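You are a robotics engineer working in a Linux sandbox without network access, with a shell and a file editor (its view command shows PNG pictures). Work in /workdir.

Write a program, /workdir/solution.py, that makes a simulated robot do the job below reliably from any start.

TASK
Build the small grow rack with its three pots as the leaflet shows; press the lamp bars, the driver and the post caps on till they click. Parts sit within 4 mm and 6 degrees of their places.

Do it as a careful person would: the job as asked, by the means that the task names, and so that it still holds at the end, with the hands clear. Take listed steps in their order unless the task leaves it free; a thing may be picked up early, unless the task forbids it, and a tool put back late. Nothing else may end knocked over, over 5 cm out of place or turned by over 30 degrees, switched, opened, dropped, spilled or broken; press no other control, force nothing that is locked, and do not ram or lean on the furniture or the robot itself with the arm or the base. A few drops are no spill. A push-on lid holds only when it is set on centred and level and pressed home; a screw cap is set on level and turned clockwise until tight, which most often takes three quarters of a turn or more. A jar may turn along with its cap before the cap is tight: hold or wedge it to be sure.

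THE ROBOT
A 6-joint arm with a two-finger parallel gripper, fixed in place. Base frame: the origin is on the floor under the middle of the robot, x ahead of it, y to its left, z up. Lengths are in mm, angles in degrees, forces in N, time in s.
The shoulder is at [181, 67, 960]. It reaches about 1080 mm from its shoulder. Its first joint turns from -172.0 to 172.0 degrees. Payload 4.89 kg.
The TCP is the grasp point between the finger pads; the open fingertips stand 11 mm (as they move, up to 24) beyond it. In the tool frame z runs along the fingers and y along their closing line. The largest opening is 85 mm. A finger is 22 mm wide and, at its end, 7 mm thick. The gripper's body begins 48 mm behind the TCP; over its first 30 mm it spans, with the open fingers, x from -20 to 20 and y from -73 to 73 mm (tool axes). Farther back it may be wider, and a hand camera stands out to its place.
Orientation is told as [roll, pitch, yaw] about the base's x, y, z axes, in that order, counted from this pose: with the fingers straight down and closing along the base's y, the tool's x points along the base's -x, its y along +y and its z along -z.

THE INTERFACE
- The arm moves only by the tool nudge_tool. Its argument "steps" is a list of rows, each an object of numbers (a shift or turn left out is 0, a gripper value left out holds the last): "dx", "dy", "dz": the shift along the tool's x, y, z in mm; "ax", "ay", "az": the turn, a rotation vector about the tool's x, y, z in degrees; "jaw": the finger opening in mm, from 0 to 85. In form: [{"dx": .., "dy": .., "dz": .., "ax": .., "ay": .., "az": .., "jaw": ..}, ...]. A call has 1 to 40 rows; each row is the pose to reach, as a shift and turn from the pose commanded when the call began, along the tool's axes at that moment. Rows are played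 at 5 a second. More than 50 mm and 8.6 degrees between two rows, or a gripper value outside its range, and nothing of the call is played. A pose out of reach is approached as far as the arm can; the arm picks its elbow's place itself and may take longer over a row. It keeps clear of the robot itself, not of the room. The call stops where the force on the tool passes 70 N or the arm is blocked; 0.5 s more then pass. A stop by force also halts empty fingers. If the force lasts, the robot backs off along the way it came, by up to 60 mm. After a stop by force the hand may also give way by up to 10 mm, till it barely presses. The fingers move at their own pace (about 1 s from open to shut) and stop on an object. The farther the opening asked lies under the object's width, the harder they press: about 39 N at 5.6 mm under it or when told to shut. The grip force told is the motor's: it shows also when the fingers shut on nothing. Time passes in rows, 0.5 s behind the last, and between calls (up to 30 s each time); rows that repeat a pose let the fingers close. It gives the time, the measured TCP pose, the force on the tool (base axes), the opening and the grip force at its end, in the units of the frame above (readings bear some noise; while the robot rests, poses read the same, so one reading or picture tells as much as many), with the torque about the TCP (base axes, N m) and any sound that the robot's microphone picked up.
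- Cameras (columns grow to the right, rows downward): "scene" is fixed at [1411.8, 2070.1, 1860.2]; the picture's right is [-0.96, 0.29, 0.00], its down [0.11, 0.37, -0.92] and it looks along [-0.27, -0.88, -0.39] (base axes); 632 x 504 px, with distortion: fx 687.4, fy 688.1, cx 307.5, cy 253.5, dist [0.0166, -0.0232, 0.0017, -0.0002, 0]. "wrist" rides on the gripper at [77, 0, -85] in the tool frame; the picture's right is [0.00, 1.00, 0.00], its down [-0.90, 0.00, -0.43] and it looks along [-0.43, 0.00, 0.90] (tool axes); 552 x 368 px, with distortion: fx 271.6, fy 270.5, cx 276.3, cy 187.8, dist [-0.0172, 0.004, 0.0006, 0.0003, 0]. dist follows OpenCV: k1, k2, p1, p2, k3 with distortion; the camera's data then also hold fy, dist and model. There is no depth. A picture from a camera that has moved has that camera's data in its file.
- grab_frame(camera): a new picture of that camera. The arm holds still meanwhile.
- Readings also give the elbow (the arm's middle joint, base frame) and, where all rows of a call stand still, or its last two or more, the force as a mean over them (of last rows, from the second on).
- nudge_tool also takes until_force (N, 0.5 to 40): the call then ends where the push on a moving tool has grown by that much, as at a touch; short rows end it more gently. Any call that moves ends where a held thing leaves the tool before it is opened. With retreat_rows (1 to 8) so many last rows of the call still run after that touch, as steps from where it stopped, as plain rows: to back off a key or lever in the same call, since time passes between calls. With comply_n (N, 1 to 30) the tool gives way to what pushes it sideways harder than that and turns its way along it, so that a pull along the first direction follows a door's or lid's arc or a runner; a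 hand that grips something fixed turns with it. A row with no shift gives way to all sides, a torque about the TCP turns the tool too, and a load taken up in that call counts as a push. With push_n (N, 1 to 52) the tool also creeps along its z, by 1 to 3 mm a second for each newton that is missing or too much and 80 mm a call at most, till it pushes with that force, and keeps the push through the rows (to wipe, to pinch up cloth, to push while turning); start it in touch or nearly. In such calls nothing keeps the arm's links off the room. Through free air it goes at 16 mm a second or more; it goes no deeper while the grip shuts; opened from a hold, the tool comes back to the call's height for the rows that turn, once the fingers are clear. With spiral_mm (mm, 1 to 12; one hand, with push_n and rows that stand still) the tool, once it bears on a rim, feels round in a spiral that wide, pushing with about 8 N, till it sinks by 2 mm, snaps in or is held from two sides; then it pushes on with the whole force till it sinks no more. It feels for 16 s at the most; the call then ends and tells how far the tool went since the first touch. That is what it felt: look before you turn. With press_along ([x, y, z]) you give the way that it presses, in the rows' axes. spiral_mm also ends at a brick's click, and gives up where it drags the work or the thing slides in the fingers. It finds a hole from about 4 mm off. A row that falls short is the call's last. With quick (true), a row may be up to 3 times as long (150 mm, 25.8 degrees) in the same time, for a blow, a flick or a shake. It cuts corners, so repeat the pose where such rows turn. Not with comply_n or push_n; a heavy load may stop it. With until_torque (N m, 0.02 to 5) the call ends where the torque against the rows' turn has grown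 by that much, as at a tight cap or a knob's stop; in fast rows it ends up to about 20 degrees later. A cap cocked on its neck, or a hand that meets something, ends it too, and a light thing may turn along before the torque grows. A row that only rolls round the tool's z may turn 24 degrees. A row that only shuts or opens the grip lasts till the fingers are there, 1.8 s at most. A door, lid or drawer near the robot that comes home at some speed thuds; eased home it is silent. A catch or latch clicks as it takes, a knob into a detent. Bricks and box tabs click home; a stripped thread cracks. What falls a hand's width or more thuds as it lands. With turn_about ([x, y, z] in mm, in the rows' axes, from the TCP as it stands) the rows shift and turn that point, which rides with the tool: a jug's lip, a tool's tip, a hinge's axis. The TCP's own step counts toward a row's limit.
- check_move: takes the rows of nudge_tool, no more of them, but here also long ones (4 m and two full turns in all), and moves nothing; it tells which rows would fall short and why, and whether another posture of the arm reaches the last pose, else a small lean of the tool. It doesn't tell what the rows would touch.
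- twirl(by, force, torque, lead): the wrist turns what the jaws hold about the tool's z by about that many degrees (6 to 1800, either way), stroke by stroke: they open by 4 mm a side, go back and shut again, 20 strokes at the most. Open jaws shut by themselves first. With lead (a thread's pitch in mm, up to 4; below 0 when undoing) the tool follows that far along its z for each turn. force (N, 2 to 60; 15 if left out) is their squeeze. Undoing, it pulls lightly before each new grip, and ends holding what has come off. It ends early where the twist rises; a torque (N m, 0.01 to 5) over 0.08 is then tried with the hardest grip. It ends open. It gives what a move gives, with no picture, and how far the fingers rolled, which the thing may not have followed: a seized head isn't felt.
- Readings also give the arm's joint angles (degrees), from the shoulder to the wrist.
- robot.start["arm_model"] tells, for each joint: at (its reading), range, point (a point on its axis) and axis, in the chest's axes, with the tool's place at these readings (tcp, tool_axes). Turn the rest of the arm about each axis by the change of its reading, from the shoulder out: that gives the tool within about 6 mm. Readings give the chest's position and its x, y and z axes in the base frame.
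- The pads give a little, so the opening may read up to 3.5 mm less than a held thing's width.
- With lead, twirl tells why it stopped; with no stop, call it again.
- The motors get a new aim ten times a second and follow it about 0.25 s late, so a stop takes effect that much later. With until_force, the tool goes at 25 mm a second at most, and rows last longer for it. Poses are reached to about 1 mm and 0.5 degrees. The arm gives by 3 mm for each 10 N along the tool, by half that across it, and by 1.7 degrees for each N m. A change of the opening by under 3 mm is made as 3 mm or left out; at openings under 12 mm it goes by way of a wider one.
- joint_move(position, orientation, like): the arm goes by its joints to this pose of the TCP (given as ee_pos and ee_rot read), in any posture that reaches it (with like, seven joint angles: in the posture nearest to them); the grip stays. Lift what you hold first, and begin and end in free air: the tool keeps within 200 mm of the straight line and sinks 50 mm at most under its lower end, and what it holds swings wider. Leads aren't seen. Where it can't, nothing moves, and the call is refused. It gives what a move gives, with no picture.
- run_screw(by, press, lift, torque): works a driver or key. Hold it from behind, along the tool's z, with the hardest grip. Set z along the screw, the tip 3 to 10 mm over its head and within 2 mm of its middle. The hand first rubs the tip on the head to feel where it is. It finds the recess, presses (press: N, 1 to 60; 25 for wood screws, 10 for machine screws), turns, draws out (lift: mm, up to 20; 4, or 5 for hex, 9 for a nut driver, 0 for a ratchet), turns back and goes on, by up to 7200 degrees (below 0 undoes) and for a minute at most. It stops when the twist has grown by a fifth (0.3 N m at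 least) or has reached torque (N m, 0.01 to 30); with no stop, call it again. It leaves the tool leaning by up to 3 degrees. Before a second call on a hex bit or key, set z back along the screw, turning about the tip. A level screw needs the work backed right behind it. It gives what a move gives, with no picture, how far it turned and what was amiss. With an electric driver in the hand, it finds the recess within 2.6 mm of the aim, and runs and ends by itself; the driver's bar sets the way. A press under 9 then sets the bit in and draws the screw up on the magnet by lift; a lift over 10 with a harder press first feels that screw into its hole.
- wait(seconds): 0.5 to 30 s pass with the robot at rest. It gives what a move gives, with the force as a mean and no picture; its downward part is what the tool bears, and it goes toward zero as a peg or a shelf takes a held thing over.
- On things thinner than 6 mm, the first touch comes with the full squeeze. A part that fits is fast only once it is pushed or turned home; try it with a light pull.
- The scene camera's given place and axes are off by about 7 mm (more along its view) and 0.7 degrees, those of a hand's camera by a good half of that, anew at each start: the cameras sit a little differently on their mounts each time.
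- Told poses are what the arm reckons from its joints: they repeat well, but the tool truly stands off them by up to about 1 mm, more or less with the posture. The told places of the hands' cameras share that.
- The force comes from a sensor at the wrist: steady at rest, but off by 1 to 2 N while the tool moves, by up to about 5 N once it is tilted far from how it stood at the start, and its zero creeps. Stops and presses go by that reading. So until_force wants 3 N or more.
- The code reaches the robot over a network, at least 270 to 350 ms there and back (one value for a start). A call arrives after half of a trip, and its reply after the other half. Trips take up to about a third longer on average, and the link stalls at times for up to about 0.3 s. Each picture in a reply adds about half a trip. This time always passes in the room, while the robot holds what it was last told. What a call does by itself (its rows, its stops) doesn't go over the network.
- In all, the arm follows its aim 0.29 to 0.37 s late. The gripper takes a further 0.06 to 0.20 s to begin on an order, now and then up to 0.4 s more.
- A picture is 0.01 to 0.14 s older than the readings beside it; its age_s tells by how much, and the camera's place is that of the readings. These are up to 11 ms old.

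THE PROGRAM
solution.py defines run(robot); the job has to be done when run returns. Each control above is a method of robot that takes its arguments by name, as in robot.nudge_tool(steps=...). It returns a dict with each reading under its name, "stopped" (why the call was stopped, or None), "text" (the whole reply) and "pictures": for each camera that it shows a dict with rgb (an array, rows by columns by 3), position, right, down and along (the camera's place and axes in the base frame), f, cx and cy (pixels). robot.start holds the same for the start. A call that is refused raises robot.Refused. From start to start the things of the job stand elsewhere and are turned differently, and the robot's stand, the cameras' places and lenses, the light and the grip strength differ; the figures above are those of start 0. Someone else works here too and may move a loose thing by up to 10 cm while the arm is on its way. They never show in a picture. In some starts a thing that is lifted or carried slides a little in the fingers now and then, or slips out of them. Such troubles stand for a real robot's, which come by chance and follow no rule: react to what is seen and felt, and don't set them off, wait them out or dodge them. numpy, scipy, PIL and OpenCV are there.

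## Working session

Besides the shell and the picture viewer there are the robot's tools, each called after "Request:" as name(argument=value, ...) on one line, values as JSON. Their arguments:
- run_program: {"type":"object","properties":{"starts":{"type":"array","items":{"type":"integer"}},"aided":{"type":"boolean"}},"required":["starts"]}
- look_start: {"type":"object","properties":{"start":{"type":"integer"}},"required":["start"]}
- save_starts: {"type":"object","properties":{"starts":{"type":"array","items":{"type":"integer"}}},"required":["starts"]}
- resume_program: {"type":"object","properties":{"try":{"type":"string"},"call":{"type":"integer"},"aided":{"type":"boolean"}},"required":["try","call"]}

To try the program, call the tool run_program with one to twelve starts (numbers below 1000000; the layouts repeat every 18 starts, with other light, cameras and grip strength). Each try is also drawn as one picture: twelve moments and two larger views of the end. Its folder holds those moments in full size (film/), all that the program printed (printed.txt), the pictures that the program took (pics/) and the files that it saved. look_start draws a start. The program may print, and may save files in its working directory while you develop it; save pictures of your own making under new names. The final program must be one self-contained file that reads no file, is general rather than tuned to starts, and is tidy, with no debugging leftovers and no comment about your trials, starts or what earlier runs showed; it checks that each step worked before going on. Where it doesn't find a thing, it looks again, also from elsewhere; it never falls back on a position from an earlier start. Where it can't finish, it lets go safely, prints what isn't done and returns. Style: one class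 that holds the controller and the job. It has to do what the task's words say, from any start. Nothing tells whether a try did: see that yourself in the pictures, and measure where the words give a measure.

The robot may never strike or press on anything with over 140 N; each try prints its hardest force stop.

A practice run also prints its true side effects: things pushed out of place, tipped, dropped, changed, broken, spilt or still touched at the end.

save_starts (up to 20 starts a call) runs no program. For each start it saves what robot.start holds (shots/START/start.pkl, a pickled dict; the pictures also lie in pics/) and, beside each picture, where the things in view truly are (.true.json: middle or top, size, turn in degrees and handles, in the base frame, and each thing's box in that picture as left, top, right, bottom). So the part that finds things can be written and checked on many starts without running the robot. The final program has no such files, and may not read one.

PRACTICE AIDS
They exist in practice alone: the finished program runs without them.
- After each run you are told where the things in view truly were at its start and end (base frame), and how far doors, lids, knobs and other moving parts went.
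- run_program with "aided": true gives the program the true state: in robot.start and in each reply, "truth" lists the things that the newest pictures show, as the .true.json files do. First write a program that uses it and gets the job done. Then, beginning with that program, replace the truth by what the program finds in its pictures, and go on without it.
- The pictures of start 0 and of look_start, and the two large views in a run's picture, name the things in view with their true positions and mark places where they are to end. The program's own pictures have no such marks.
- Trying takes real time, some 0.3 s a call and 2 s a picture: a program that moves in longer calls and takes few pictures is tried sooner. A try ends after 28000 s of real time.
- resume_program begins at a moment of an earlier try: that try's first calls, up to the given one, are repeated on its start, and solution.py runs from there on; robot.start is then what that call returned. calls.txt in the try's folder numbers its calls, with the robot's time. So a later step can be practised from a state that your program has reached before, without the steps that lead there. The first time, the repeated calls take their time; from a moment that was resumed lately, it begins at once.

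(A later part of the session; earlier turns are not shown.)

```bash
cd /workdir; wc -l src/*.py; cat dev/build.sh; cat dev/ed.py; cat dev/plan.py
```

```text
  433 src/a_head.py
  260 src/b_motion.py
  202 src/c_vision.py
  121 src/d_setup.py
  173 src/e_find.py
  271 src/f_handle.py
  125 src/g_job.py
    3 src/z_run.py
 1588 total
#!/bin/bash
# dev/build.sh [final|jobfile]
cd /workdir
if [ "$1" = final ]; then cat src/[a-z]_*.py | grep -v '^ *dbg(' > solution.py
else cat src/[a-z]_*.py dev/tail.py ${1:-dev/job.py} > solution.py; fi
python3 -c "import solution"
import os
os.chdir('/workdir/src')
def sub(f,old,new):
    s=open(f).read(); assert old in s,(f,old); open(f,'w').write(s.replace(old,new))
def between(f,a,b,new):
    s=open(f).read(); i=s.index(a); j=s.index(b,i+1) if b else len(s); open(f,'w').write(s[:i]+new+s[j:])
# dev/plan.py "range(18)" [mess seed] [v]: the job with perfect perception and no robot: tests planning only
exec(open('dev/off.py').read())
import os, multiprocessing as mp, traceback
def state(n):
    f=f'/workdir/data/p{n}.pkl'
    if not os.path.exists(f):
        b,vs,tr=load(n); sv=vs[4:9]; bg=b.background=b.map_background(sv)
        for name in PARTS: b.detect(sv,name,[shift(x,y) for x,y in HOLDER] if name=='post' else [])
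        for p in b.loose('bar'): p.pose=b.orient(b.seeing(vs[4:],apply(p.pose,p.shape.core),4),p.shape,p.pose)
        if b.lacking('cap'): b.add_part('cap',shift(-190,90))
        pickle.dump((b.world,b.mount,b.links,bg,[(p.name,p.pose) for p in b.loose()]),open(f,'wb'))
    return pickle.load(open(f,'rb'))
ODD={'post':[91.3],'collar':[101.7,180,0],'cap':[90,180,0],'driver':[90,180,'end',0],'bar':[90,180,0],'frame':[0],'tray':[0],'kale pot':[83.2,0],'shiso pot':[83.2,0],'radish pot':[83.2,0]}
class Fake(RackBuilder):
    def play(s,poses,**o):
        if not o and s.watch:
            ob=s.obstacles()
            for p in poses[::2]:
                if s.posture(p,0) is None: s.notes.append('UNREACHABLE')
        s.commanded=inverse(s.world)@poses[-1]; s.rows+=len(poses)
        w=max(s.jaw,s.grab if s.jaw==0 else 0); s.reading=dict(width=w,stopped=None); return True
    tool=property(lambda s:s.world@s.commanded if hasattr(s,'commanded') else np.eye(4))
    def snap(s): return None
    def calibrate(s): pass
    def survey(s):
        s.uncharted=UNCHARTED; n=len(s.look(((x,-90,0),360,90,18) for x in (420,210,0,-210,-420))+s.look_at(*HOLDER_LOOK))
        if n<6: s.notes.append(f'survey{n}')
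        s.uncharted=[]
    def fit(s,views,shape,pose,*a,**k): return pose,1.0
    def inspect(s,part):
        n=len(s.look_round(part.shape,part.pose)+s.look_at(apply(part.pose,part.shape.middle),160,110,0))
        if n<3: s.notes.append(f'{part.name} views{n}')
    def review_grip(s,bumped=False): pass
    def feel(s,way,limit,step=2):
        if s.held is None: s.commanded=inverse(s.world)@shift(*way)@s.aim; return False
        s.commanded=inverse(s.world)@s.goal@inverse(s.held.grip); s.clicked=True; return True
    def pick(s,part,plan):
        s.grab=plan.grip.width; t=angle((plan.start@plan.grip.pose)[:3,2],-Z); e=angle((plan.end@plan.grip.pose)[:3,2],-Z)
        if plan.total>6: s.notes.append(f'{part.name}:c{plan.total:.0f}/{t:.0f}/{e:.0f}')
        RackBuilder.pick(s,part,plan)
    def insert(s,goal,*a): s.goal=goal; RackBuilder.insert(s,goal,*a)
    def put_down(s,goal):
        s.goal=goal; s.notes.append(f'relay {s.held.name} {s.held.pose[:2,3].round()}->{goal[:2,3].round()} t{angle(goal[:3,2],Z):.0f}'); RackBuilder.put_down(s,goal)
    def let_go(s,o):
        p=s.held; RackBuilder.let_go(s,o)
        if 20<angle(p.pose[:3,2],Z)<60: p.pose=s.set_down(p.shape,shift(*p.pose[:3,3])@turn(Z,heading(p.pose[:3,0])))
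    def recover(s,trouble): raise RuntimeError(str(trouble)) from trouble
    def build_in(s,step):
        if s.rng is not None and s.rng.random()<0.35 and s.loose(step.name):
            carrier=s.done[step.carrier].pose@step.place
            p=min(s.loose(step.name),key=lambda part: np.linalg.norm(part.pose[:2,3]-carrier[:2,3])); odd=ODD[p.name][s.rng.integers(len(ODD[p.name]))]
            for _ in range(50):
                big=p.name in('frame','tray','bar'); yaw=heading(p.pose[:3,0])+s.rng.normal()*20 if big else s.rng.uniform(0,360)
                q=s.set_down(p.shape,shift(*(p.pose[:3,3]+s.rng.uniform(-70,70,3)))@turn(Z,yaw)@(turn(Y,90) if odd=='end' else turn(X,odd))@shift(*-p.shape.middle))
                pts=apply(q,p.shape.hull)
                if s.clearance(np.pad(pts[pts[:,2]>1],((0,0),(0,1))),s.obstacles([p]))>0 and apply(q,p.shape.middle)[1]>-250 and abs(s.aim[:3,3]-q[:3,3]).max()>90:
                    p.pose=q; s.notes.append(f'<{p.name} {odd} {apply(q,p.shape.middle)[:2].round()}>'); break
        return RackBuilder.build_in(s,step)
def one(n):
    W,mount,links,bg,parts=state(n%18); st=pickle.load(open(f'/workdir/shots/{n%18}/start.pkl','rb'))
    b=Fake(SimpleNamespace(start=st,Refused=KeyError)); b.world,b.mount,b.links,b.background=W,mount,links,bg
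    b.commanded=inverse(W)@shift(0,-100,280)@turn(Z,90)@DOWN; b.notes=[]; b.rows=0; b.grab=0; b.watch=True
    b.rng=np.random.default_rng(n) if n>=18 else None
    for a,p in parts: b.add_part(a,p)
    t=time.process_time(); out='ok'
    import io,contextlib
    try:
        with contextlib.redirect_stdout(io.StringIO()) as o: b.build()
        if len(b.done)<=len(LEAFLET): out='FAIL '+o.getvalue()[:80]
    except RuntimeError as e: out=f'FAIL {e}'
    except Exception: out='CRASH '+traceback.format_exc()[-400:]
    notes=b.notes if len(sys.argv)>2 or n<18 else b.notes[-3:] if out!='ok' else []
    return f'{n}: {out} cpu{time.process_time()-t:.0f} '+'; '.join(notes).replace('. ',' ').replace('.]',']').replace('  ',' ')
if __name__=='__main__':
    with mp.Pool() as P:
        r=P.map(one,eval(sys.argv[1]),1)
    quiet=[x for x in r if x.split()[1]=='ok' and len(x.split())==3]
    print('\n'.join(x for x in r if x not in quiet)); print(len(quiet),'plain ok')
```

```bash
cd /workdir; cat src/a_head.py src/b_motion.py
```

```text
"""Builds the small grow rack: tray, pots, posts, collars, lamp frame, lamp bars, driver and caps.

Poses are 4 x 4 matrices in mm. A part's frame has its origin under its middle, x along its length
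and z up. The rack's frame lies on the mat under the base shelf, x to the right as the robot sees it
and y away from the robot.
"""
from functools import lru_cache
from itertools import islice
from types import SimpleNamespace

import cv2
import numpy as np
from scipy.fft import fft2, ifft2
from scipy.ndimage import gaussian_filter, maximum_filter
from scipy.spatial.transform import Rotation

X, Y, Z = np.eye(3)


def shift(x=0.0, y=0.0, z=0.0):
    pose = np.eye(4)
    pose[:3, 3] = x, y, z
    return pose


def turn(axis, degrees=1.0):
    pose = np.eye(4)
    pose[:3, :3] = cv2.Rodrigues(np.asarray(axis, float) * np.radians(degrees))[0]
    return pose


def inverse(pose):
    return np.linalg.inv(pose)


def apply(pose, points):
    return np.asarray(points, float) @ pose[:3, :3].T + pose[:3, 3]


def carry(pose, balls):
    """Moves rows of position and radius."""
    return np.c_[apply(pose, balls[:, :3]), balls[:, 3]]


def rotation_vector(pose):
    return Rotation.from_matrix(pose[:3, :3]).as_rotvec(degrees=True)


def cross(a, b):
    return np.array([a[1] * b[2] - a[2] * b[1], a[2] * b[0] - a[0] * b[2], a[0] * b[1] - a[1] * b[0]])


def heading(vector):
    return np.degrees(np.arctan2(vector[1], vector[0]))


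def angle(a, b):
    return np.degrees(np.arctan2(np.linalg.norm(cross(a, b)), np.dot(a, b)))


def ramp(value, low, high):
    return np.clip((value - low) / (high - low), 0, 1)


def box(x0, x1, y0, y1, z0, z1):
    return np.array([(x, y, z) for x in (x0, x1) for y in (y0, y1) for z in (z0, z1)], float)


def rounded(half_x, half_y, radius, z):
    """Points round a level rectangle with rounded corners, anticlockwise."""
    a = np.radians(np.arange(7.5, 360, 15))
    c, s = np.cos(a), np.sin(a)
    return np.c_[radius * c + np.sign(c) * (half_x - radius), radius * s + np.sign(s) * (half_y - radius),
                 np.full(len(a), float(z))]


def pillow(half_x, half_y, height, radius):
    """Points on a box that is rounded all over."""
    insets = [(radius * (1 - np.cos(a)), radius * (1 - np.sin(a))) for a in np.radians([0, 45, 90])]
    return np.vstack([rounded(half_x - side, half_y - side, radius - side, z)
                      for side, up in insets for z in (up, height - up)])


def lathe(*profile):
    """Points on a round body, from (radius, height) pairs."""
    return np.vstack([rounded(r, r, r, z) for r, z in profile])


def edge(start, end, count, sign=0):
    """Samples of a straight edge as rows of point, direction and sign (1: its left side is the brighter)."""
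    start, end = np.array(start, float), np.array(end, float)
    along = (np.arange(count)[:, None] + 0.5) / count
    direction = (end - start) / np.linalg.norm(end - start)
    return np.c_[start + along * (end - start), np.tile([*direction, sign], (count, 1))]


def circle(x, y, z, radius, sign=0, count=12):
    a = np.linspace(0, 2 * np.pi, count, endpoint=False)
    c, s, one = np.cos(a), np.sin(a), np.ones(count)
    return np.c_[x + radius * c, y + radius * s, z * one, -s, c, 0 * one, sign * one]


def tip_length(opening):
    """How far the fingertips stand beyond the TCP."""
    return 11 + 0.93 * (np.sqrt(57.15 ** 2 - (opening / 2 - 4.9) ** 2) - 43)


def finger_solids(opening):
    """Convex pieces of both fingers in the tool's frame."""
    tip, half = tip_length(opening), opening / 2
    pieces = [box(-11, 11, half, half + 7.5, tip - 38, tip),
              np.vstack([box(-11, 11, half + 7, half + 8, tip - 38, tip - 16),
                         box(-14, 14, half + 2, half + 31, tip - 56, tip - 44)]),
              np.vstack([box(-20, 20, half + 1, half + 15, tip - 50, tip - 40), box(-20, 20, 5, 20, -85, -70)]),
              np.vstack([box(-14, 14, half + 18, half + 31, tip - 56, tip - 44), box(-14, 14, 30, 66, -90, -62)])]
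    return pieces + [piece * [1, -1, 1] for piece in pieces]


def block(x0, x1, y0, y1, z0, z1, radius=0.0, pose=np.eye(4)):
    """An obstacle: a box with rounded upright edges, as (pose of its middle, half sizes, radius)."""
    low, high = np.minimum([x0, y0, z0], [x1, y1, z1]), np.maximum([x0, y0, z0], [x1, y1, z1])
    return pose @ shift(*(low + high) / 2), (high - low) / 2, radius


def disc(radius, z0, z1, x=0.0, y=0.0):
    return block(x - radius, x + radius, y - radius, y + radius, z0, z1, radius)


def skin(blocks):
    """Points all over some blocks, as rows of position and radius."""
    points = []
    for pose, half, radius in blocks:
        grid = np.meshgrid(*(np.linspace(-h, h, int(2 * h / 12) + 2) for h in half))
        grid = np.stack(grid, -1).reshape(-1, 3)
        grid = grid[(abs(grid) > half - 0.01).any(1)]
        corner = np.maximum(abs(grid[:, :2]) - half[:2] + radius, 0)
        beyond = 1 - radius / np.maximum(np.linalg.norm(corner, axis=1, keepdims=True), radius + 1e-6)
        grid[:, :2] -= np.sign(grid[:, :2]) * corner * beyond
        points.append(apply(pose, grid))
    return np.pad(np.vstack(points), ((0, 0), (0, 1)))


@lru_cache(64)
def hand_balls(opening):
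    """The fingers, the gripper and its camera as rows of position and radius in the tool's frame."""
    tip, half = tip_length(opening), opening / 2
    side = [(x, half + y, tip - z, 0) for x in (-11, -5.5, 0, 5.5, 11) for y in (0, 7.5) for z in (0, 7, 14, 22)]
    side += [(x, half + y, tip - z, 8) for x in (-6, 6) for y, z in ((7, 33), (14, 42), (23, 51), (8, 50))]
    side += [(0, 22, -70, 20), (0, 46, -72, 20), (0, half / 2 + 32, tip - 68, 16), (80, 12, -98, 22)]
    side += [(-45, 12, -87, 8), (-45, 12, -103, 8), (-50, 13, -128, 11), (-50, 13, -148, 11)]
    middle = [(0, 0, -70, 20), (0, 0, -112, 42), (0, 0, -150, 46), (0, 0, -195, 46), (50, 0, -118, 22),
              (-42, 0, -90, 11), (-48, 0, -132, 13)]
    return np.vstack([side, np.array(side) * [1, -1, 1, 1], middle])


def oblong(half_x, half_y, z, sign=0, share=1.0, pitch=4):
    """Samples of the middle share of the edges of a level rectangle, anticlockwise."""
    corners = np.array([(half_x, -half_y, z), (half_x, half_y, z), (-half_x, half_y, z), (-half_x, -half_y, z)])
    halves = (np.roll(corners, -1, 0) - corners) / 2
    return np.vstack([edge(a + half * (1 - share), a + half * (1 + share), int(2 * np.linalg.norm(half) / pitch), sign)
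                      for a, half in zip(corners, halves)])


def stack(blocks):
    return [np.array(column) for column in zip(*blocks)]


def grips(width, low, tilts=(0, -8, 8, -16, 16, -24, 24), place=np.eye(4), cost=0.0):
    """Ways to take a part from its top and across y, at some tilts about y, with the pads down to the height low."""
    return [SimpleNamespace(width=width, cost=cost + abs(tilt) / 15, play=None,
                            pose=place @ shift(z=low + 11 * abs(np.sin(np.radians(tilt)))) @ turn(Y, tilt) @ DOWN
                            @ shift(z=-tip_length(width))) for tilt in tilts]


def slanting_grips(width, height, bites, slants=(35, 45, 55), place=np.eye(4)):
    """Ways to take a part so that it can be tipped about y, the fingertips a bite beyond a point on its axis."""
    return [SimpleNamespace(width=width, cost=3 + (bites[0] - bite) / 2, play=(0.8, 0.2, 1, 0.3, 1.5, 0.3),
                            pose=place @ shift(z=height) @ turn(Y, sign * slant) @ DOWN
                            @ shift(z=bite - tip_length(width)))
            for bite in bites for slant in slants for sign in (1, -1)]


def attitudes(tilts, span=1, step=1):
    """For each angle that a part may be tipped over by, its orientations as it faces any way."""
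    return [[turn(Z, yaw) @ turn(X, tilt) for yaw in range(0, span, step)] for tilt in tilts]


def face(middle, along, across, patterned=False):
    """A patch on a part that is plain or patterned across; along x across points out of the part."""
    a, b = np.meshgrid(np.linspace(-1, 1, 25), np.linspace(-1, 1, 15))
    normal = cross(along, across)
    return SimpleNamespace(points=middle + a[..., None] * along + b[..., None] * across,
                           normal=normal / np.linalg.norm(normal), sign=1 if patterned else -1)


def long_faces(half_x, half_y, height):
    """The four long faces of a box whose top alone is patterned."""
    x, y, z, middle = half_x * X, (half_y - 3.5) * Y, (height / 2 - 3.5) * Z, height / 2 * Z
    return [face(2 * middle, x, y, True), face(0 * middle, x, -y), face(middle - half_y * Y, x, z),
            face(middle + half_y * Y, x, -z)]


def make_shape(colour, solids, blocks, height, edges=(), turns=2, **more):
    """What the program knows of a kind of part.

    solids, edges, faces: what the camera sees of it; veil: what hides some of that; blocks: what the hand must avoid.
    turns: in so many turns about z it looks the same; rolls: turns about x that look nearly the same.
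    area, attitudes: how much of its colour a small part shows (mm2) and how it may lie; plan: the edges of a long
    part as seen from above; sure: the share of its edges that must be seen.
    grips: for building it in; spare_grips: for moving or righting it; rests: tilts to leave it at, the best first.
    slides, swings, play: how it may slip in the fingers.
    """
    points = skin(blocks)
    length = max(points[:, 0].max() - 15, 0)
    usual = dict(lids=(), faces=(), veil=None, plan_colour=None, area=None, sure=0.5, rolls=(), grips=[], attitudes=[np.eye(4)],
                 spare_grips=[], rests=(0,), slides=(3, 6, 9), swings=(-12, 12), play=(0.3, 0.3, 0.5, 0.3, 0.5, 0.3),
                 core=np.linspace((-length, 0, height / 2), (length, 0, height / 2), 9))
    shape = SimpleNamespace(
        colour=colour, solids=solids, blocks=blocks, skin=points, hull=points[:, :3], height=height,
        size=np.ptp(points, axis=0).max(), middle=np.array([0, 0, height / 2]), edges=list(edges),
        turns=[turn(Z, 360 * k / turns) for k in range(turns)], **{**usual, **more})
    for grip in shape.grips + shape.spare_grips:
        x, _, z = apply(inverse(grip.pose), shape.hull).T
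        grip.slant = angle(grip.pose[:3, 2], -Z)
        grip.hover = tip_length(grip.width) - z[abs(x) < 18].min() + 10
    return shape


def tray_shape():
    walls = [block(-112.5, 112.5, s * 40, s * 42.5, 0, 20) for s in (-1, 1)]
    walls += [block(s * 110, s * 112.5, -42.5, 42.5, 0, 20) for s in (-1, 1)]
    return make_shape("lime", [np.vstack([rounded(110.6, 40.3, 5, 0), rounded(112.5, 42.5, 5, 20)])],
                      walls + [block(-111, 111, -41, 41, 0, 4)], 20, plan=oblong(113, 43, 14), plan_colour="lime", sure=0.45,
                      grips=grips(2.5, 6, place=shift(y=-41)) + grips(2.5, 6, place=shift(y=41)),
                      swings=(-6, 6), play=(0.5, 0.5, 2, 3, 2, 0.5))


def pot_shape(colour):
    plants = block(-21, 21, -21, 21, 48, 68)
    steps = [block(-half, half, -half, half, z, z + 10.5, 4) for half, z in zip((22, 23.3, 24.6, 26), (0, 10.5, 21, 31.5))]
    return make_shape(colour, [np.vstack([rounded(21, 21, 4, 0), rounded(26, 26, 4, 42)])],
                      steps + [block(-25, 25, -25, 25, 42, 66, 4)], 42, turns=4, veil=stack([plants]),
                      lids=[(Z, oblong(24.4, 24.4, 42, -1, 0.85, 2))], area=(150, 9000), sure=0.2,
                      attitudes=attitudes([0], 90, 10) + attitudes([83.2], 360, 15), grips=grips(52, 22),
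                      spare_grips=slanting_grips(52, 32, (14, 10), (35, 45, 55, 83)), slides=(4, 8, 12, 16))


def post_shape():
    return make_shape("chrome", [lathe((6, 0), (6, 174)), lathe((9, 133), (9, 136))], [disc(6, 0, 174), disc(9, 133, 137)],
                      174, lids=[(Z, circle(0, 0, 174, 5.8, count=30)), (Z, circle(0, 0, 136, 9, count=40))], turns=24,
                      sure=0.5, core=np.linspace(40 * Z, 160 * Z, 9), plan=oblong(87, 4.5, 11), plan_colour="chrome",
                      attitudes=[turn(Y, 88.7)], rolls=(180,),
                      faces=[face(z * Z + 6 * out, 4 * cross(Z, out), 7 * Z, z > 87)
                             for z in (134.5, 39.5) for out in (X, Y, -X, -Y)],
                      grips=grips(12, 141) + slanting_grips(12, 90, (-1, -2.5), (40, 45, 50)),
                      spare_grips=slanting_grips(12, 90, (5,), (90,)),
                      slides=range(3, 31, 3), swings=(), play=(0.1, 0.1, 1, 0.05, 0.05, 0.05))


def collar_shape():
    return make_shape("black", [lathe((13.5, 0), (13.5, 3.5)), lathe((11.5, 3.5), (9.2, 20.7))],
                      [disc(13.5, 0, 3.5), disc(10.8, 3.5, 21)], 21, turns=24, area=(250, 1500),
                      attitudes=attitudes([0, 180]) + attitudes([101.7], 360, 30), grips=grips(22, 5.5),
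                      spare_grips=(slanting_grips(21, 13, (1, -1)) + slanting_grips(27, 2, (6, 4), (125, 135, 145))
                                   + slanting_grips(27, 2, (8,), (100, 180))),
                      rests=(0, 101.7))


def frame_shape():
    solids, edges = [], []
    blocks = [block(-96, 96, -18.5, 18.5, 16, 19)]
    for s in (-1, 1):
        solids.append(box(30.8, 33.3, -18.3, 18.3, 19, 25) * [s, 1, 1])
        edges.append(edge((s * 114, -18, 19), (s * 114, 18, 19), 6))
        blocks += [block(s * 96, s * 114, -60, 60, 16, 25), block(s * 15, s * 33, -18.5, 18.5, 19, 25),
                   block(-135, 135, s * 60.3, s * 63.7, 2, 18), block(s * 133.3, s * 136.7, -62, 62, 2, 18)]
        for k in (-1, 1):
            solids += [wall * [s, k, 1] for wall in (
                box(15.2, 33.3, 15.8, 18.3, 19, 25), box(110.7, 113.2, 22.7, 49.3, 19, 25),
                box(97.2, 113.2, 46.8, 49.3, 19, 25), box(97.2, 113.2, 22.7, 25.2, 19, 25))]
            edges += [edge((s * 36, k * 18.5, 19), (s * 92, k * 18.5, 19), 12),
                      edge((s * 96, k * 22, 19), (s * 96, k * 56, 19), 6),
                      edge((s * 98, k * 60, 19), (s * 112, k * 60, 19), 3),
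                      circle(s * 135, k * 62, 19, 13.8), circle(s * 135, k * 62, 19, 10.1)]
            blocks.append(disc(15, 0, 19, s * 135, k * 62))
    rails = [edge((-115, y, 19), (115, y, 19), 12) for y in (-62, 62)]
    return make_shape("black", solids, blocks, 25, edges, plan=np.vstack(edges + rails), sure=0.4,
                      grips=grips(37, 3) + grips(66.6, 19.3, range(-32, 33, 8), turn(Z, 90), 4),
                      swings=(-14, -6, 6, 14), play=(0.5, 0.3, 1, 0.5, 2, 0.3))


def bar_shape():
    sides = [shift(z=8) @ turn(X, roll) for roll in (90, -90)]
    lids = [(Z, oblong(109.8, 9.8, 15.2, 1))]
    for side in sides:
        rim = oblong(109.8, 7.8, 10, 1)
        lids.append((side[:3, 2], np.c_[apply(side, rim[:, :3]), rim[:, 3:6] @ side[:3, :3].T, rim[:, 6]]))
    return make_shape("pale", [pillow(110, 10, 16, 1.1)],
                      [block(-110, 110, -10, 10, 0, 16)], 16, lids=lids, plan=oblong(110, 10.5, 16), plan_colour="white",
                      attitudes=[np.eye(4), turn(X, 90)], faces=long_faces(85, 10, 16), rolls=(90, 180, 270),
< truncated lines 301-402 >
...iver", "frame", shift(z=19), 6, True),
    **{f"cap {k + 1}": step("cap", "frame", shift(x, y, 24.5), 10.5, True) for k, (x, y) in enumerate(SOCKETS)},
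}


class RackBuilder:
    """The controller and the job."""

    Failed = type("Failed", (Exception,), {})

    def __init__(self, robot):
        self.robot = robot
        self.reading = robot.start
        self.world = np.eye(4)
        self.commanded = self.tool
        self.jaw = 85.0
        self.clicked = False
        self.doubt = 1.0
        self.parts = []
        self.base = self.add_part("base", np.eye(4), built_in=True)
        self.done = {"base": self.base}
        self.uncharted = UNCHARTED
        self.background = [block(*BENCH[:2], 130, 440, 0, 250)]
        self.held = None
        self.phantoms = []
        self.gain = np.ones(3)
        self.mount_error = np.eye(4)
        self.finger_margin = 25
        picture = robot.start["pictures"]["wrist"]
        self.mount = inverse(self.tool) @ self.camera_pose(picture)
        self.links = self.measure_arm(robot.start["arm_model"], robot.start["chest position"])

    # ---------------------------------------------------------------- the arm

    @property
    def tool(self):
        """The measured pose of the TCP."""
        pose = shift(*self.reading["ee_pos"])
        pose[:3, :3] = Rotation.from_euler("xyz", self.reading["ee_rot"], degrees=True).as_matrix()
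        return self.world @ pose @ DOWN

    @property
    def aim(self):
        """The commanded pose of the TCP, from which rows count."""
        return self.world @ self.commanded

    @property
    def force(self):
        return self.world[:3, :3] @ self.reading["wrist_force"]

    @staticmethod
    def measure_arm(model, chest):
        """The arm's axis and link lengths."""
        point, axis = np.array(model["point"]), np.array(model["axis"])
        flat = point - np.outer(point @ axis[1], axis[1])
        wrist = point[6] + axis[6] * ((point[5] - point[6]) @ axis[6])
        side = (wrist - point[0]) @ axis[1]
        return SimpleNamespace(
            foot=point[0] + chest, upper=np.linalg.norm(flat[3] - flat[1]), fore=np.linalg.norm(flat[4] - flat[3]),
            side=side, link=abs((wrist - point[4]) @ axis[5]), hand=np.linalg.norm(wrist - model["tcp"]))

    def posture(self, pose, reserve=10):
        """The arm's links for a pose of the TCP, as rows of position and radius; None if it is out of reach."""
        arm, pose = self.links, inverse(self.world) @ pose
        wrist = pose[:3, 3] - arm.hand * pose[:3, 2] - arm.foot
        spread = np.hypot(*wrist[:2])
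        if spread < 230 or pose[2, 2] > -0.35:
            return None
        pan = np.arctan2(wrist[1], wrist[0]) - np.arcsin(arm.side / spread)
        out, across = np.array([np.cos(pan), np.sin(pan), 0]), np.array([-np.sin(pan), np.cos(pan), 0])
        link = cross(pose[:3, 2], across)
        link /= np.linalg.norm(link)
        corner = wrist - arm.link * link
        end = corner - arm.side * across
        span = np.linalg.norm(end)
        roll = np.degrees(np.arctan2(-link @ pose[:3, 1], -link @ pose[:3, 0]))
        if not 200 < span < arm.upper + arm.fore - reserve or abs(roll) > 169:
            return None
        lift = (np.arctan2(end[2], end @ out)
                + np.arccos((span ** 2 + arm.upper ** 2 - arm.fore ** 2) / (2 * span * arm.upper)))
        elbow = arm.upper * (np.cos(lift) * out + np.sin(lift) * Z)
        joints = [wrist, (wrist + corner) / 2, corner, (corner + end) / 2, *np.linspace(end, elbow, 7)]
        return np.c_[apply(self.world, np.array(joints) + arm.foot), np.full(len(joints), 58.0)]

    def lean_and_twist(self, pose):
        """An orientation as a lean from straight down and a twist, counted the way that the wrist can go."""
        axis = cross(-Z, pose[:3, 2])
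        lean = axis / (np.linalg.norm(axis) + 1e-9) * angle(-Z, pose[:3, 2])
        twist = heading((turn(-lean) @ pose @ DOWN)[:3, 0])
        wrist = pose[:3, 3] - self.links.hand * pose[:3, 2] - apply(self.world, self.links.foot)
        middle = heading(wrist) - np.degrees(np.arcsin(min(1.0, self.links.side / np.hypot(*wrist[:2]))))
        return np.array([*lean, middle + (twist - middle + 180) % 360 - 180])

    def between(self, start, end, step, degrees=7.5):
        """Poses along a straight move, without its start."""
        a, b = self.lean_and_twist(start), self.lean_and_twist(end)
        turning = np.linalg.norm(b[:3] - a[:3]) + abs(b[3] - a[3])
        count = int(max(np.linalg.norm(end[:3, 3] - start[:3, 3]) / step, turning / degrees)) + 1
        poses = []
        for k in np.arange(1, count + 1) / count:
            mixed = a + k * (b - a)
            poses.append(shift(*(start + k * (end - start))[:3, 3]) @ turn(mixed[:3]) @ turn(Z, mixed[3]) @ DOWN)
        return poses

    def play(self, poses, **options):
        """Sends poses as rows. Tells whether all of them were played."""
        while poses:
            origin = self.aim
            steps = [inverse(origin) @ pose for pose in poses[:40]]
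            rows = [dict(zip(("dx", "dy", "dz", "ax", "ay", "az", "jaw"),
                             map(float, (*step[:3, 3], *rotation_vector(step), self.jaw)))) for step in steps]
            self.note(self.robot.nudge_tool(steps=rows, **options))
            self.commanded = inverse(self.world) @ poses[len(rows) - 1]
            if self.reading["stopped"]:
                on_line = "row's line" in self.reading["stopped"]
                self.commanded = inverse(self.world) @ (self.nearest_on([origin, *poses[:40]], self.tool)
                                                        if on_line else self.tool)
                self.doubt = 3.0
                return False
            poses = poses[40:]
        return True

    @staticmethod
    def nearest_on(path, pose):
        """The pose on a path that lies nearest to a pose."""
        poses = np.concatenate([np.linspace(a, b, 21) for a, b in zip(path, path[1:])])
        best = poses[np.argmin(np.linalg.norm((poses - pose)[:, :3] * [50, 50, 50, 1], axis=(1, 2)))].copy()
        best[:3, :3] = Rotation.from_matrix(best[:3, :3]).as_matrix()
        return best

    def note(self, reading):
        self.reading = reading
        self.clicked |= any(line.startswith("heard") and ("snap" in line or "click" in line)
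                            for line in reading["text"].splitlines())

    def move(self, *stops, step=45.0):
        """Goes through free air by straight lines, pausing at each corner."""
        poses, start = [], self.aim
        for stop in stops:
            poses += self.between(start, stop, step) + [stop]
            start = stop
        if not self.play(poses):
            raise self.Failed(self.reading["stopped"].split(";")[0])
        if np.linalg.norm(self.tool[:3, 3] - self.aim[:3, 3]) > 8:
            self.commanded, self.doubt = inverse(self.world) @ self.tool, 10.0
            raise self.Failed("the arm fell short of a pose")
        self.track_aim()

    def track_aim(self):
        """The commanded pose isn't told, so its estimate is drawn toward where the free tool comes to rest."""
        share, error = self.doubt / (self.doubt + 1), inverse(self.aim) @ self.tool
        self.commanded = self.commanded @ shift(*error[:3, 3] * share) @ turn(rotation_vector(error), share)
        self.doubt = share + 0.05

    def feel(self, way, limit, step=2.0):
        """Shifts the tool slowly until it is pushed back with limit N. Tells whether it met something."""
        start = self.aim
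        if self.play(self.between(start, shift(*way) @ start, step), until_force=limit):
            return False
        if "as much as was asked" not in self.reading["stopped"]:
            raise self.Failed(self.reading["stopped"].split(";")[0])
        return True

    def set_jaw(self, opening):
        opening = float(np.clip(opening, 0, 85))
        if opening != self.jaw:
            self.jaw = opening
            self.play([self.aim] * 2)

    # ---------------------------------------------------------------- keeping clear

    def obstacles(self, without=(), extra=None):
        """The blocks of the station, of the parts and (unless extra is given) of uncharted space, stacked."""
        blocks = STATION + self.background + (self.uncharted if extra is None else extra)
        for part in self.parts:
            if part is not self.held and not any(part is other for other in without):
                blocks += [(part.pose @ pose, half, radius) for pose, half, radius in part.shape.blocks]
        return stack(blocks)

    @staticmethod
    def gaps(balls, obstacles):
        """How far each ball (a row of position and radius) is from the obstacles, up to 30 mm."""
        poses, halves, radii = obstacles
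        middle = balls[:, :3].mean(0)
        size = (np.linalg.norm(balls[:, :3] - middle, axis=1) + balls[:, 3]).max()
        gaps = abs(np.einsum("mi,mij->mj", middle - poses[:, :3, 3], poses[:, :3, :3])) - halves
        near = np.linalg.norm(np.maximum(gaps, 0), axis=1) < size + 30
        if not near.any():
            return np.full(len(balls), 30.0)
        poses, halves, radii = poses[near], halves[near], radii[near, None]
        q = abs((balls[:, :3] - poses[:, None, :3, 3]) @ poses[:, :3, :3]) - halves[:, None]
        x, y, z = q[..., 0] + radii, q[..., 1] + radii, q[..., 2]
        flat = np.hypot(np.maximum(x, 0), np.maximum(y, 0)) + np.minimum(np.maximum(x, y), 0) - radii
        gaps = np.hypot(np.maximum(flat, 0), np.maximum(z, 0)) + np.minimum(np.maximum(flat, z), 0)
        return np.minimum(30.0, gaps.min(0) - balls[:, 3])

    def clearance(self, balls, obstacles):
        return self.gaps(balls, obstacles).min()

    @staticmethod
    def hidden(points, eye, obstacles):
        """For each point, whether an obstacle stands between it and the eye."""
        poses, halves, radii = obstacles
        halves = (halves - np.c_[radii, radii, 0 * radii] * 0.12)[:, None]
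        starts = (points - poses[:, None, :3, 3]) @ poses[:, :3, :3]
        ways = (eye - points) @ poses[:, :3, :3] + 1e-9
        a, b = (-halves - starts) / ways, (halves - starts) / ways
        skip = 3 / np.linalg.norm(eye - points, axis=1)
        return (np.maximum(np.minimum(a, b).max(2), skip) < np.minimum(np.maximum(a, b).min(2), 1)).any(0)

    def room(self, pose, balls, obstacles):
        """The clearance of the arm and of balls that ride with the tool; far below 0 if out of reach."""
        arm = self.posture(pose, 6)
        if arm is None:
            return -999.0
        return min(self.clearance(carry(pose, balls), obstacles), self.clearance(arm, obstacles))

    def rise(self, pose, balls, obstacles):
        """Poses that lift the tool step by step, giving way to obstacles and to the limit of the arm's reach."""
        def ease(pose):
            return min(self.room(pose, balls, obstacles), 22) - 30 * (self.posture(pose, 12) is None)

        path = [pose]
        while path[-1][2, 3] < CEILING:
            best = shift(z=12) @ path[-1]
            if ease(best) < 22:
                sides = [shift(*apply(turn(Z, side), size * X)) @ best for size in (5, 12) for side in range(0, 360, 45)]
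                best = max([best, *sides], key=lambda pose: ease(pose) - 0.1 * np.linalg.norm((pose - best)[:3, 3]))
            path.append(best)
        return path

    @staticmethod
    def corners(path):
        """The poses at which a path bends or ends."""
        path = [b for a, b in zip([0, *path], path) if not np.allclose(a, b, atol=0.01)]
        return [b for a, b, c in zip(path, path[1:], path[2:]) if not np.allclose(b - a, c - b, atol=0.01)] + path[-1:]

    def routes(self, start, goal, balls, obstacles):
        """Lists of stops from one pose to another, the shortest first. They cross well above all loose parts."""
        tallest = max([0] + [part.shape.hull[:, 2].max() for part in self.loose()
                             if part.name != "post" and part is not self.held])
        lowest = tallest + 10 + max(np.max(balls[:, 3] - balls[:, :3] @ end[2, :3]) for end in (start, goal))
        lower_end = min(start[2, 3], goal[2, 3])
        if lower_end > lowest or np.linalg.norm((goal - start)[:2, 3]) < 30:
            yield [goal]
        rises, routes = [self.rise(end, balls, obstacles) for end in (start, goal)], []
        for height in np.arange(max(lowest, lower_end), CEILING, 24):
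            up, down = (self.corners([pose for pose in path if pose[2, 3] < height + 12] or path[:1]) for path in rises)
            detours = [[]]
            for y in (-130, -220):
                first, last = (shift(y=min(0.0, y - pose[1, 3])) @ pose for pose in (up[-1], down[-1]))
                detours += [[first], [last], [first, last]]
                detours += [[first, shift(x) @ last, shift(x) @ down[-1]] for x in (-70, 70)]
                detours += [[shift(x) @ up[-1], shift(x) @ first, last] for x in (-70, 70)]
            routes += [[start, *up, *detour, *down[::-1], goal] for detour in detours]
        routes.sort(key=lambda route: np.sum(np.linalg.norm(np.diff(route, axis=0)[:, :3, 3], axis=1) + 10))
        yield from map(self.corners, routes)

    def find_route(self, goal):
        """Stops that lead to a pose over or round whatever is in the way, with what the hand holds, or None."""
        start, obstacles = self.aim, self.obstacles()
        balls = hand_balls(self.reading["width"])
        if self.held:
            balls = np.vstack([balls, carry(self.held.grip, self.held.shape.skin)])
        ends = [(end[:3, 3], self.room(end, balls, obstacles)) for end in (start, goal)]
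        known = {}

        def lack(a, b):
            """By how much a stretch comes too near to things; near the route's ends it may be as near as they are."""
            key, worst = a.tobytes() + b.tobytes(), 0.0
            for pose in () if key in known else self.between(a, b, 15, 6):
                wanted = min(20.0, *(max(room, -30) - 1 + 0.12 * np.linalg.norm(pose[:3, 3] - at) for at, room in ends))
                worst = max(worst, (wanted - self.room(pose, balls, obstacles)) / max(wanted, 2))
                if worst > 0.75:
                    break
            return known.setdefault(key, worst)

        best, least = None, 0.75
        for route in self.routes(start, goal, balls, obstacles) if ends[1][1] > 0 else ():
            stretches = list(zip((start, *route), route))
            if all(lack(*stretch) < least for stretch in stretches):
                best, least = route, max(lack(*stretch) for stretch in stretches) - 0.1
                if least < 0:
                    break
        return best

    def travel(self, goal):
        route = self.find_route(goal)
        if route is None:
            raise self.Failed("no free way for the arm")
        self.move(*route, step=30 if self.held else 45)
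```

```bash
cd /workdir; sed -n 299,404p src/a_head.py
```

```text
                      [block(-110, 110, -10, 10, 0, 16)], 16, lids=lids, plan=oblong(110, 10.5, 16), plan_colour="white",
                      attitudes=[np.eye(4), turn(X, 90)], faces=long_faces(85, 10, 16), rolls=(90, 180, 270),
                      grips=grips(20, 3) + grips(20, 7.5, cost=1),
                      spare_grips=grips(16, 2.5, place=sides[0]) + grips(16, 2.5, place=sides[1]), rests=(0, 40, -40),
                      swings=(-6, 6), play=(0.3, 0.3, 1, 0.5, 1, 0.3))


def driver_shape():
    return make_shape("yellow", [pillow(30, 15, 28, 2.6)], [block(-30, 30, -15, 15, 0, 28)], 28, area=(700, 6000),
                      attitudes=attitudes([0], 180, 10) + [[turn(Z, yaw) @ turn(Y, 90) for yaw in range(0, 90, 10)]],
                      faces=long_faces(24, 15, 28), rolls=(90, 180, 270),
                      grips=grips(60, 8, place=turn(Z, 90)) + grips(30, 9) + grips(30, 17.5, cost=2),
                      spare_grips=(slanting_grips(60, 14, (4, 1), (35, 45, 55, 90, 125, 135, 145, 180), turn(Z, 90))
                                   + slanting_grips(30, 14, (3,), (35, 45, 55, 90))
                                   + slanting_grips(28, 0, (5,), (0, 180), shift(z=14) @ turn(X, 90))),
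                      rests=(0, 90, -90), slides=(4, 8, 12, 16))


def cap_shape():
    return make_shape("green", [lathe((9.8, 0), (9.8, 15.8), (8.3, 17.3))], [disc(10, 0, 17)], 17, turns=24,
                      area=(120, 1100), attitudes=attitudes([0]) + attitudes([90], 180, 20),
                      faces=[face(0 * Z, 2 * X, -7.8 * Y, True), face(17.3 * Z, 2 * X, 6 * Y)], rolls=(180,),
                      grips=grips(19.6, 3),
                      spare_grips=(slanting_grips(19.6, 8.6, (1, -0.5, -2), (35, 45, 55, 125, 135, 145))
                                   + slanting_grips(19.6, 8.6, (5.5,), (90, 180))
                                   + slanting_grips(17.3, 0, (6,), (0,), shift(z=8.6) @ turn(X, 90))),
                      rests=(0, 90))


def base_shape():
    corners = np.array([(122.4, -59, 24), (122.4, 59, 24), (-122.4, 59, 24), (-122.4, -59, 24)])
    edges = [edge(0.9 * a + 0.1 * b, 0.1 * a + 0.9 * b, 20, 1) for a, b in zip(corners, np.roll(corners, -1, 0))]
    blocks = [block(-137, 137, -64, 64, 0, 24)]
    for x, y in SOCKETS:
        edges += [circle(x, y, 32.3, 11.8), circle(x, y, 30.2, 6.4, -1)]
        blocks.append(disc(12.5, 0, 32.5, x, y))
    return make_shape("white", [], blocks, 24, edges)


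DOWN = turn(Y, 180)
SOCKETS = ((135, 62), (135, -62), (-135, 62), (-135, -62))
HOLDER = ((-215, -130), (-215, -65), (-215, 0), (-215, 65))
MAT = (-437, 445, -223, 107)
BENCH = (-760, 720, -262, 440)
PLAN = (-760, 720, -310, 330)
BENCH_LEVEL = -8
CEILING = 400
PROBES = ((0, 0), (0, 0), (0, 2.2), (0, -2.2), (2.2, 0), (-2.2, 0))
ATTEMPTS = 7
USUAL_MAT_HEIGHT = 748
MAT_COLOUR = np.array([95, 122, 160])

# Soft limits (none, full, full, none) of hue, saturation and value, once the mat has MAT_COLOUR.
COLOURS = {
    "lime": ((88, 93, 108, 116), (0.55, 0.75, 2, 3), (30, 50, 999, 1000)),
    "green": ((108, 116, 148, 165), (0.25, 0.38, 0.8, 0.9), (25, 45, 999, 1000)),
    "yellow": ((36, 41, 62, 68), (0.4, 0.58, 2, 3), (60, 90, 999, 1000)),
    "orange": ((-15, -3, 34, 40), (0.15, 0.35, 2, 3), (45, 70, 999, 1000)),
    "purple": ((255, 268, 296, 310), (0.3, 0.42, 2, 3), (25, 40, 999, 1000)),
    "blue": ((216, 220, 240, 250), (0.55, 0.68, 2, 3), (25, 40, 999, 1000)),
    "black": (None, (-2, -1, 0.55, 0.75), (-2, -1, 55, 135)),
    "white": (None, (-2, -1, 0.12, 0.25), (135, 215, 999, 1000)),
    "pale": (None, (-2, -1, 0.2, 0.32), (70, 110, 999, 1000)),
    "mat": ((195, 205, 222, 232), (0.15, 0.25, 0.55, 0.65), (45, 70, 999, 1000)),
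}

SHAPES = {"base": base_shape(), "tray": tray_shape(), "kale pot": pot_shape("orange"),
          "shiso pot": pot_shape("purple"), "radish pot": pot_shape("blue"), "post": post_shape(),
          "collar": collar_shape(), "frame": frame_shape(), "bar": bar_shape(), "driver": driver_shape(),
          "cap": cap_shape()}
PARTS = {"frame": 1, "tray": 1, "kale pot": 1, "shiso pot": 1, "radish pot": 1, "bar": 2, "driver": 1, "collar": 4,
         "cap": 4, "post": 4}

HOLDER_LOOK = ((-215, -35, 70), 340, 160, 30)
# Where to look (x, y, heading of the look) for parts that the first survey has missed.
FURTHER_LOOKS = (((330, -80, 170), (130, 110, 160), (-130, 110, 160), (-330, -80, 10)),
                 ((-170, 90, 20), (0, -200, 0), (170, 90, 20), (520, -60, 20), (-520, -60, 160)))

# What stands fast round the rack: bench, mat, post holder, the two rests of the lamp bars, wall shelf.
STATION = ([block(*BENCH, -50, BENCH_LEVEL), block(*MAT, -20, 0), block(-230, -200, -152, 87, 0, 25)]
           + [block(x - 3.5, x + 3.5, -201, -117, 0, 7) for x in (-58, 58)]
           + [block(-900, 900, 30, 500, 610, 700)])
FINISHED_RACK = [block(-150, 150, -77, 77, 0, 200)]
# Where parts may stand as long as they haven't been seen.
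UNCHARTED = [block(*BENCH[:2], BENCH[2], -80, 0, 75), block(170, 720, -80, 130, 0, 75), block(-760, -170, -80, 130, 0, 75),
             block(-230, -200, -145, 80, 0, 185)]


def step(name, carrier, place, entry, clicks=False):
    """A step of the leaflet: a kind of part, the step whose part carries it, and its place on that part.

    entry is the height over its place at which the part may meet a rim.
    """
    return SimpleNamespace(name=name, carrier=carrier, place=place, entry=entry, clicks=clicks)


LEAFLET = {
    "tray": step("tray", "base", shift(z=24), 6),
    **{name: step(name, "tray", shift(x, 0, 4), 20) for name, x in (("kale pot", -74), ("shiso pot", 0), ("radish pot", 74))},
    **{f"post {k + 1}": step("post", "base", shift(x, y, 6), 27) for k, (x, y) in enumerate(SOCKETS)},
    **{f"collar {k + 1}": step("collar", f"post {k + 1}", shift(z=137), 38) for k in range(4)},
    "frame": step("frame", "base", shift(z=145.5), 35),
    **{f"bar {k + 1}": step("bar", "frame", shift(0, y, 19), 6, True) for k, y in enumerate((36, -36))},
    "driver": step("driver", "frame", shift(z=19), 6, True),
    **{f"cap {k + 1}": step("cap", "frame", shift(x, y, 24.5), 10.5, True) for k, (x, y) in enumerate(SOCKETS)},
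}
```

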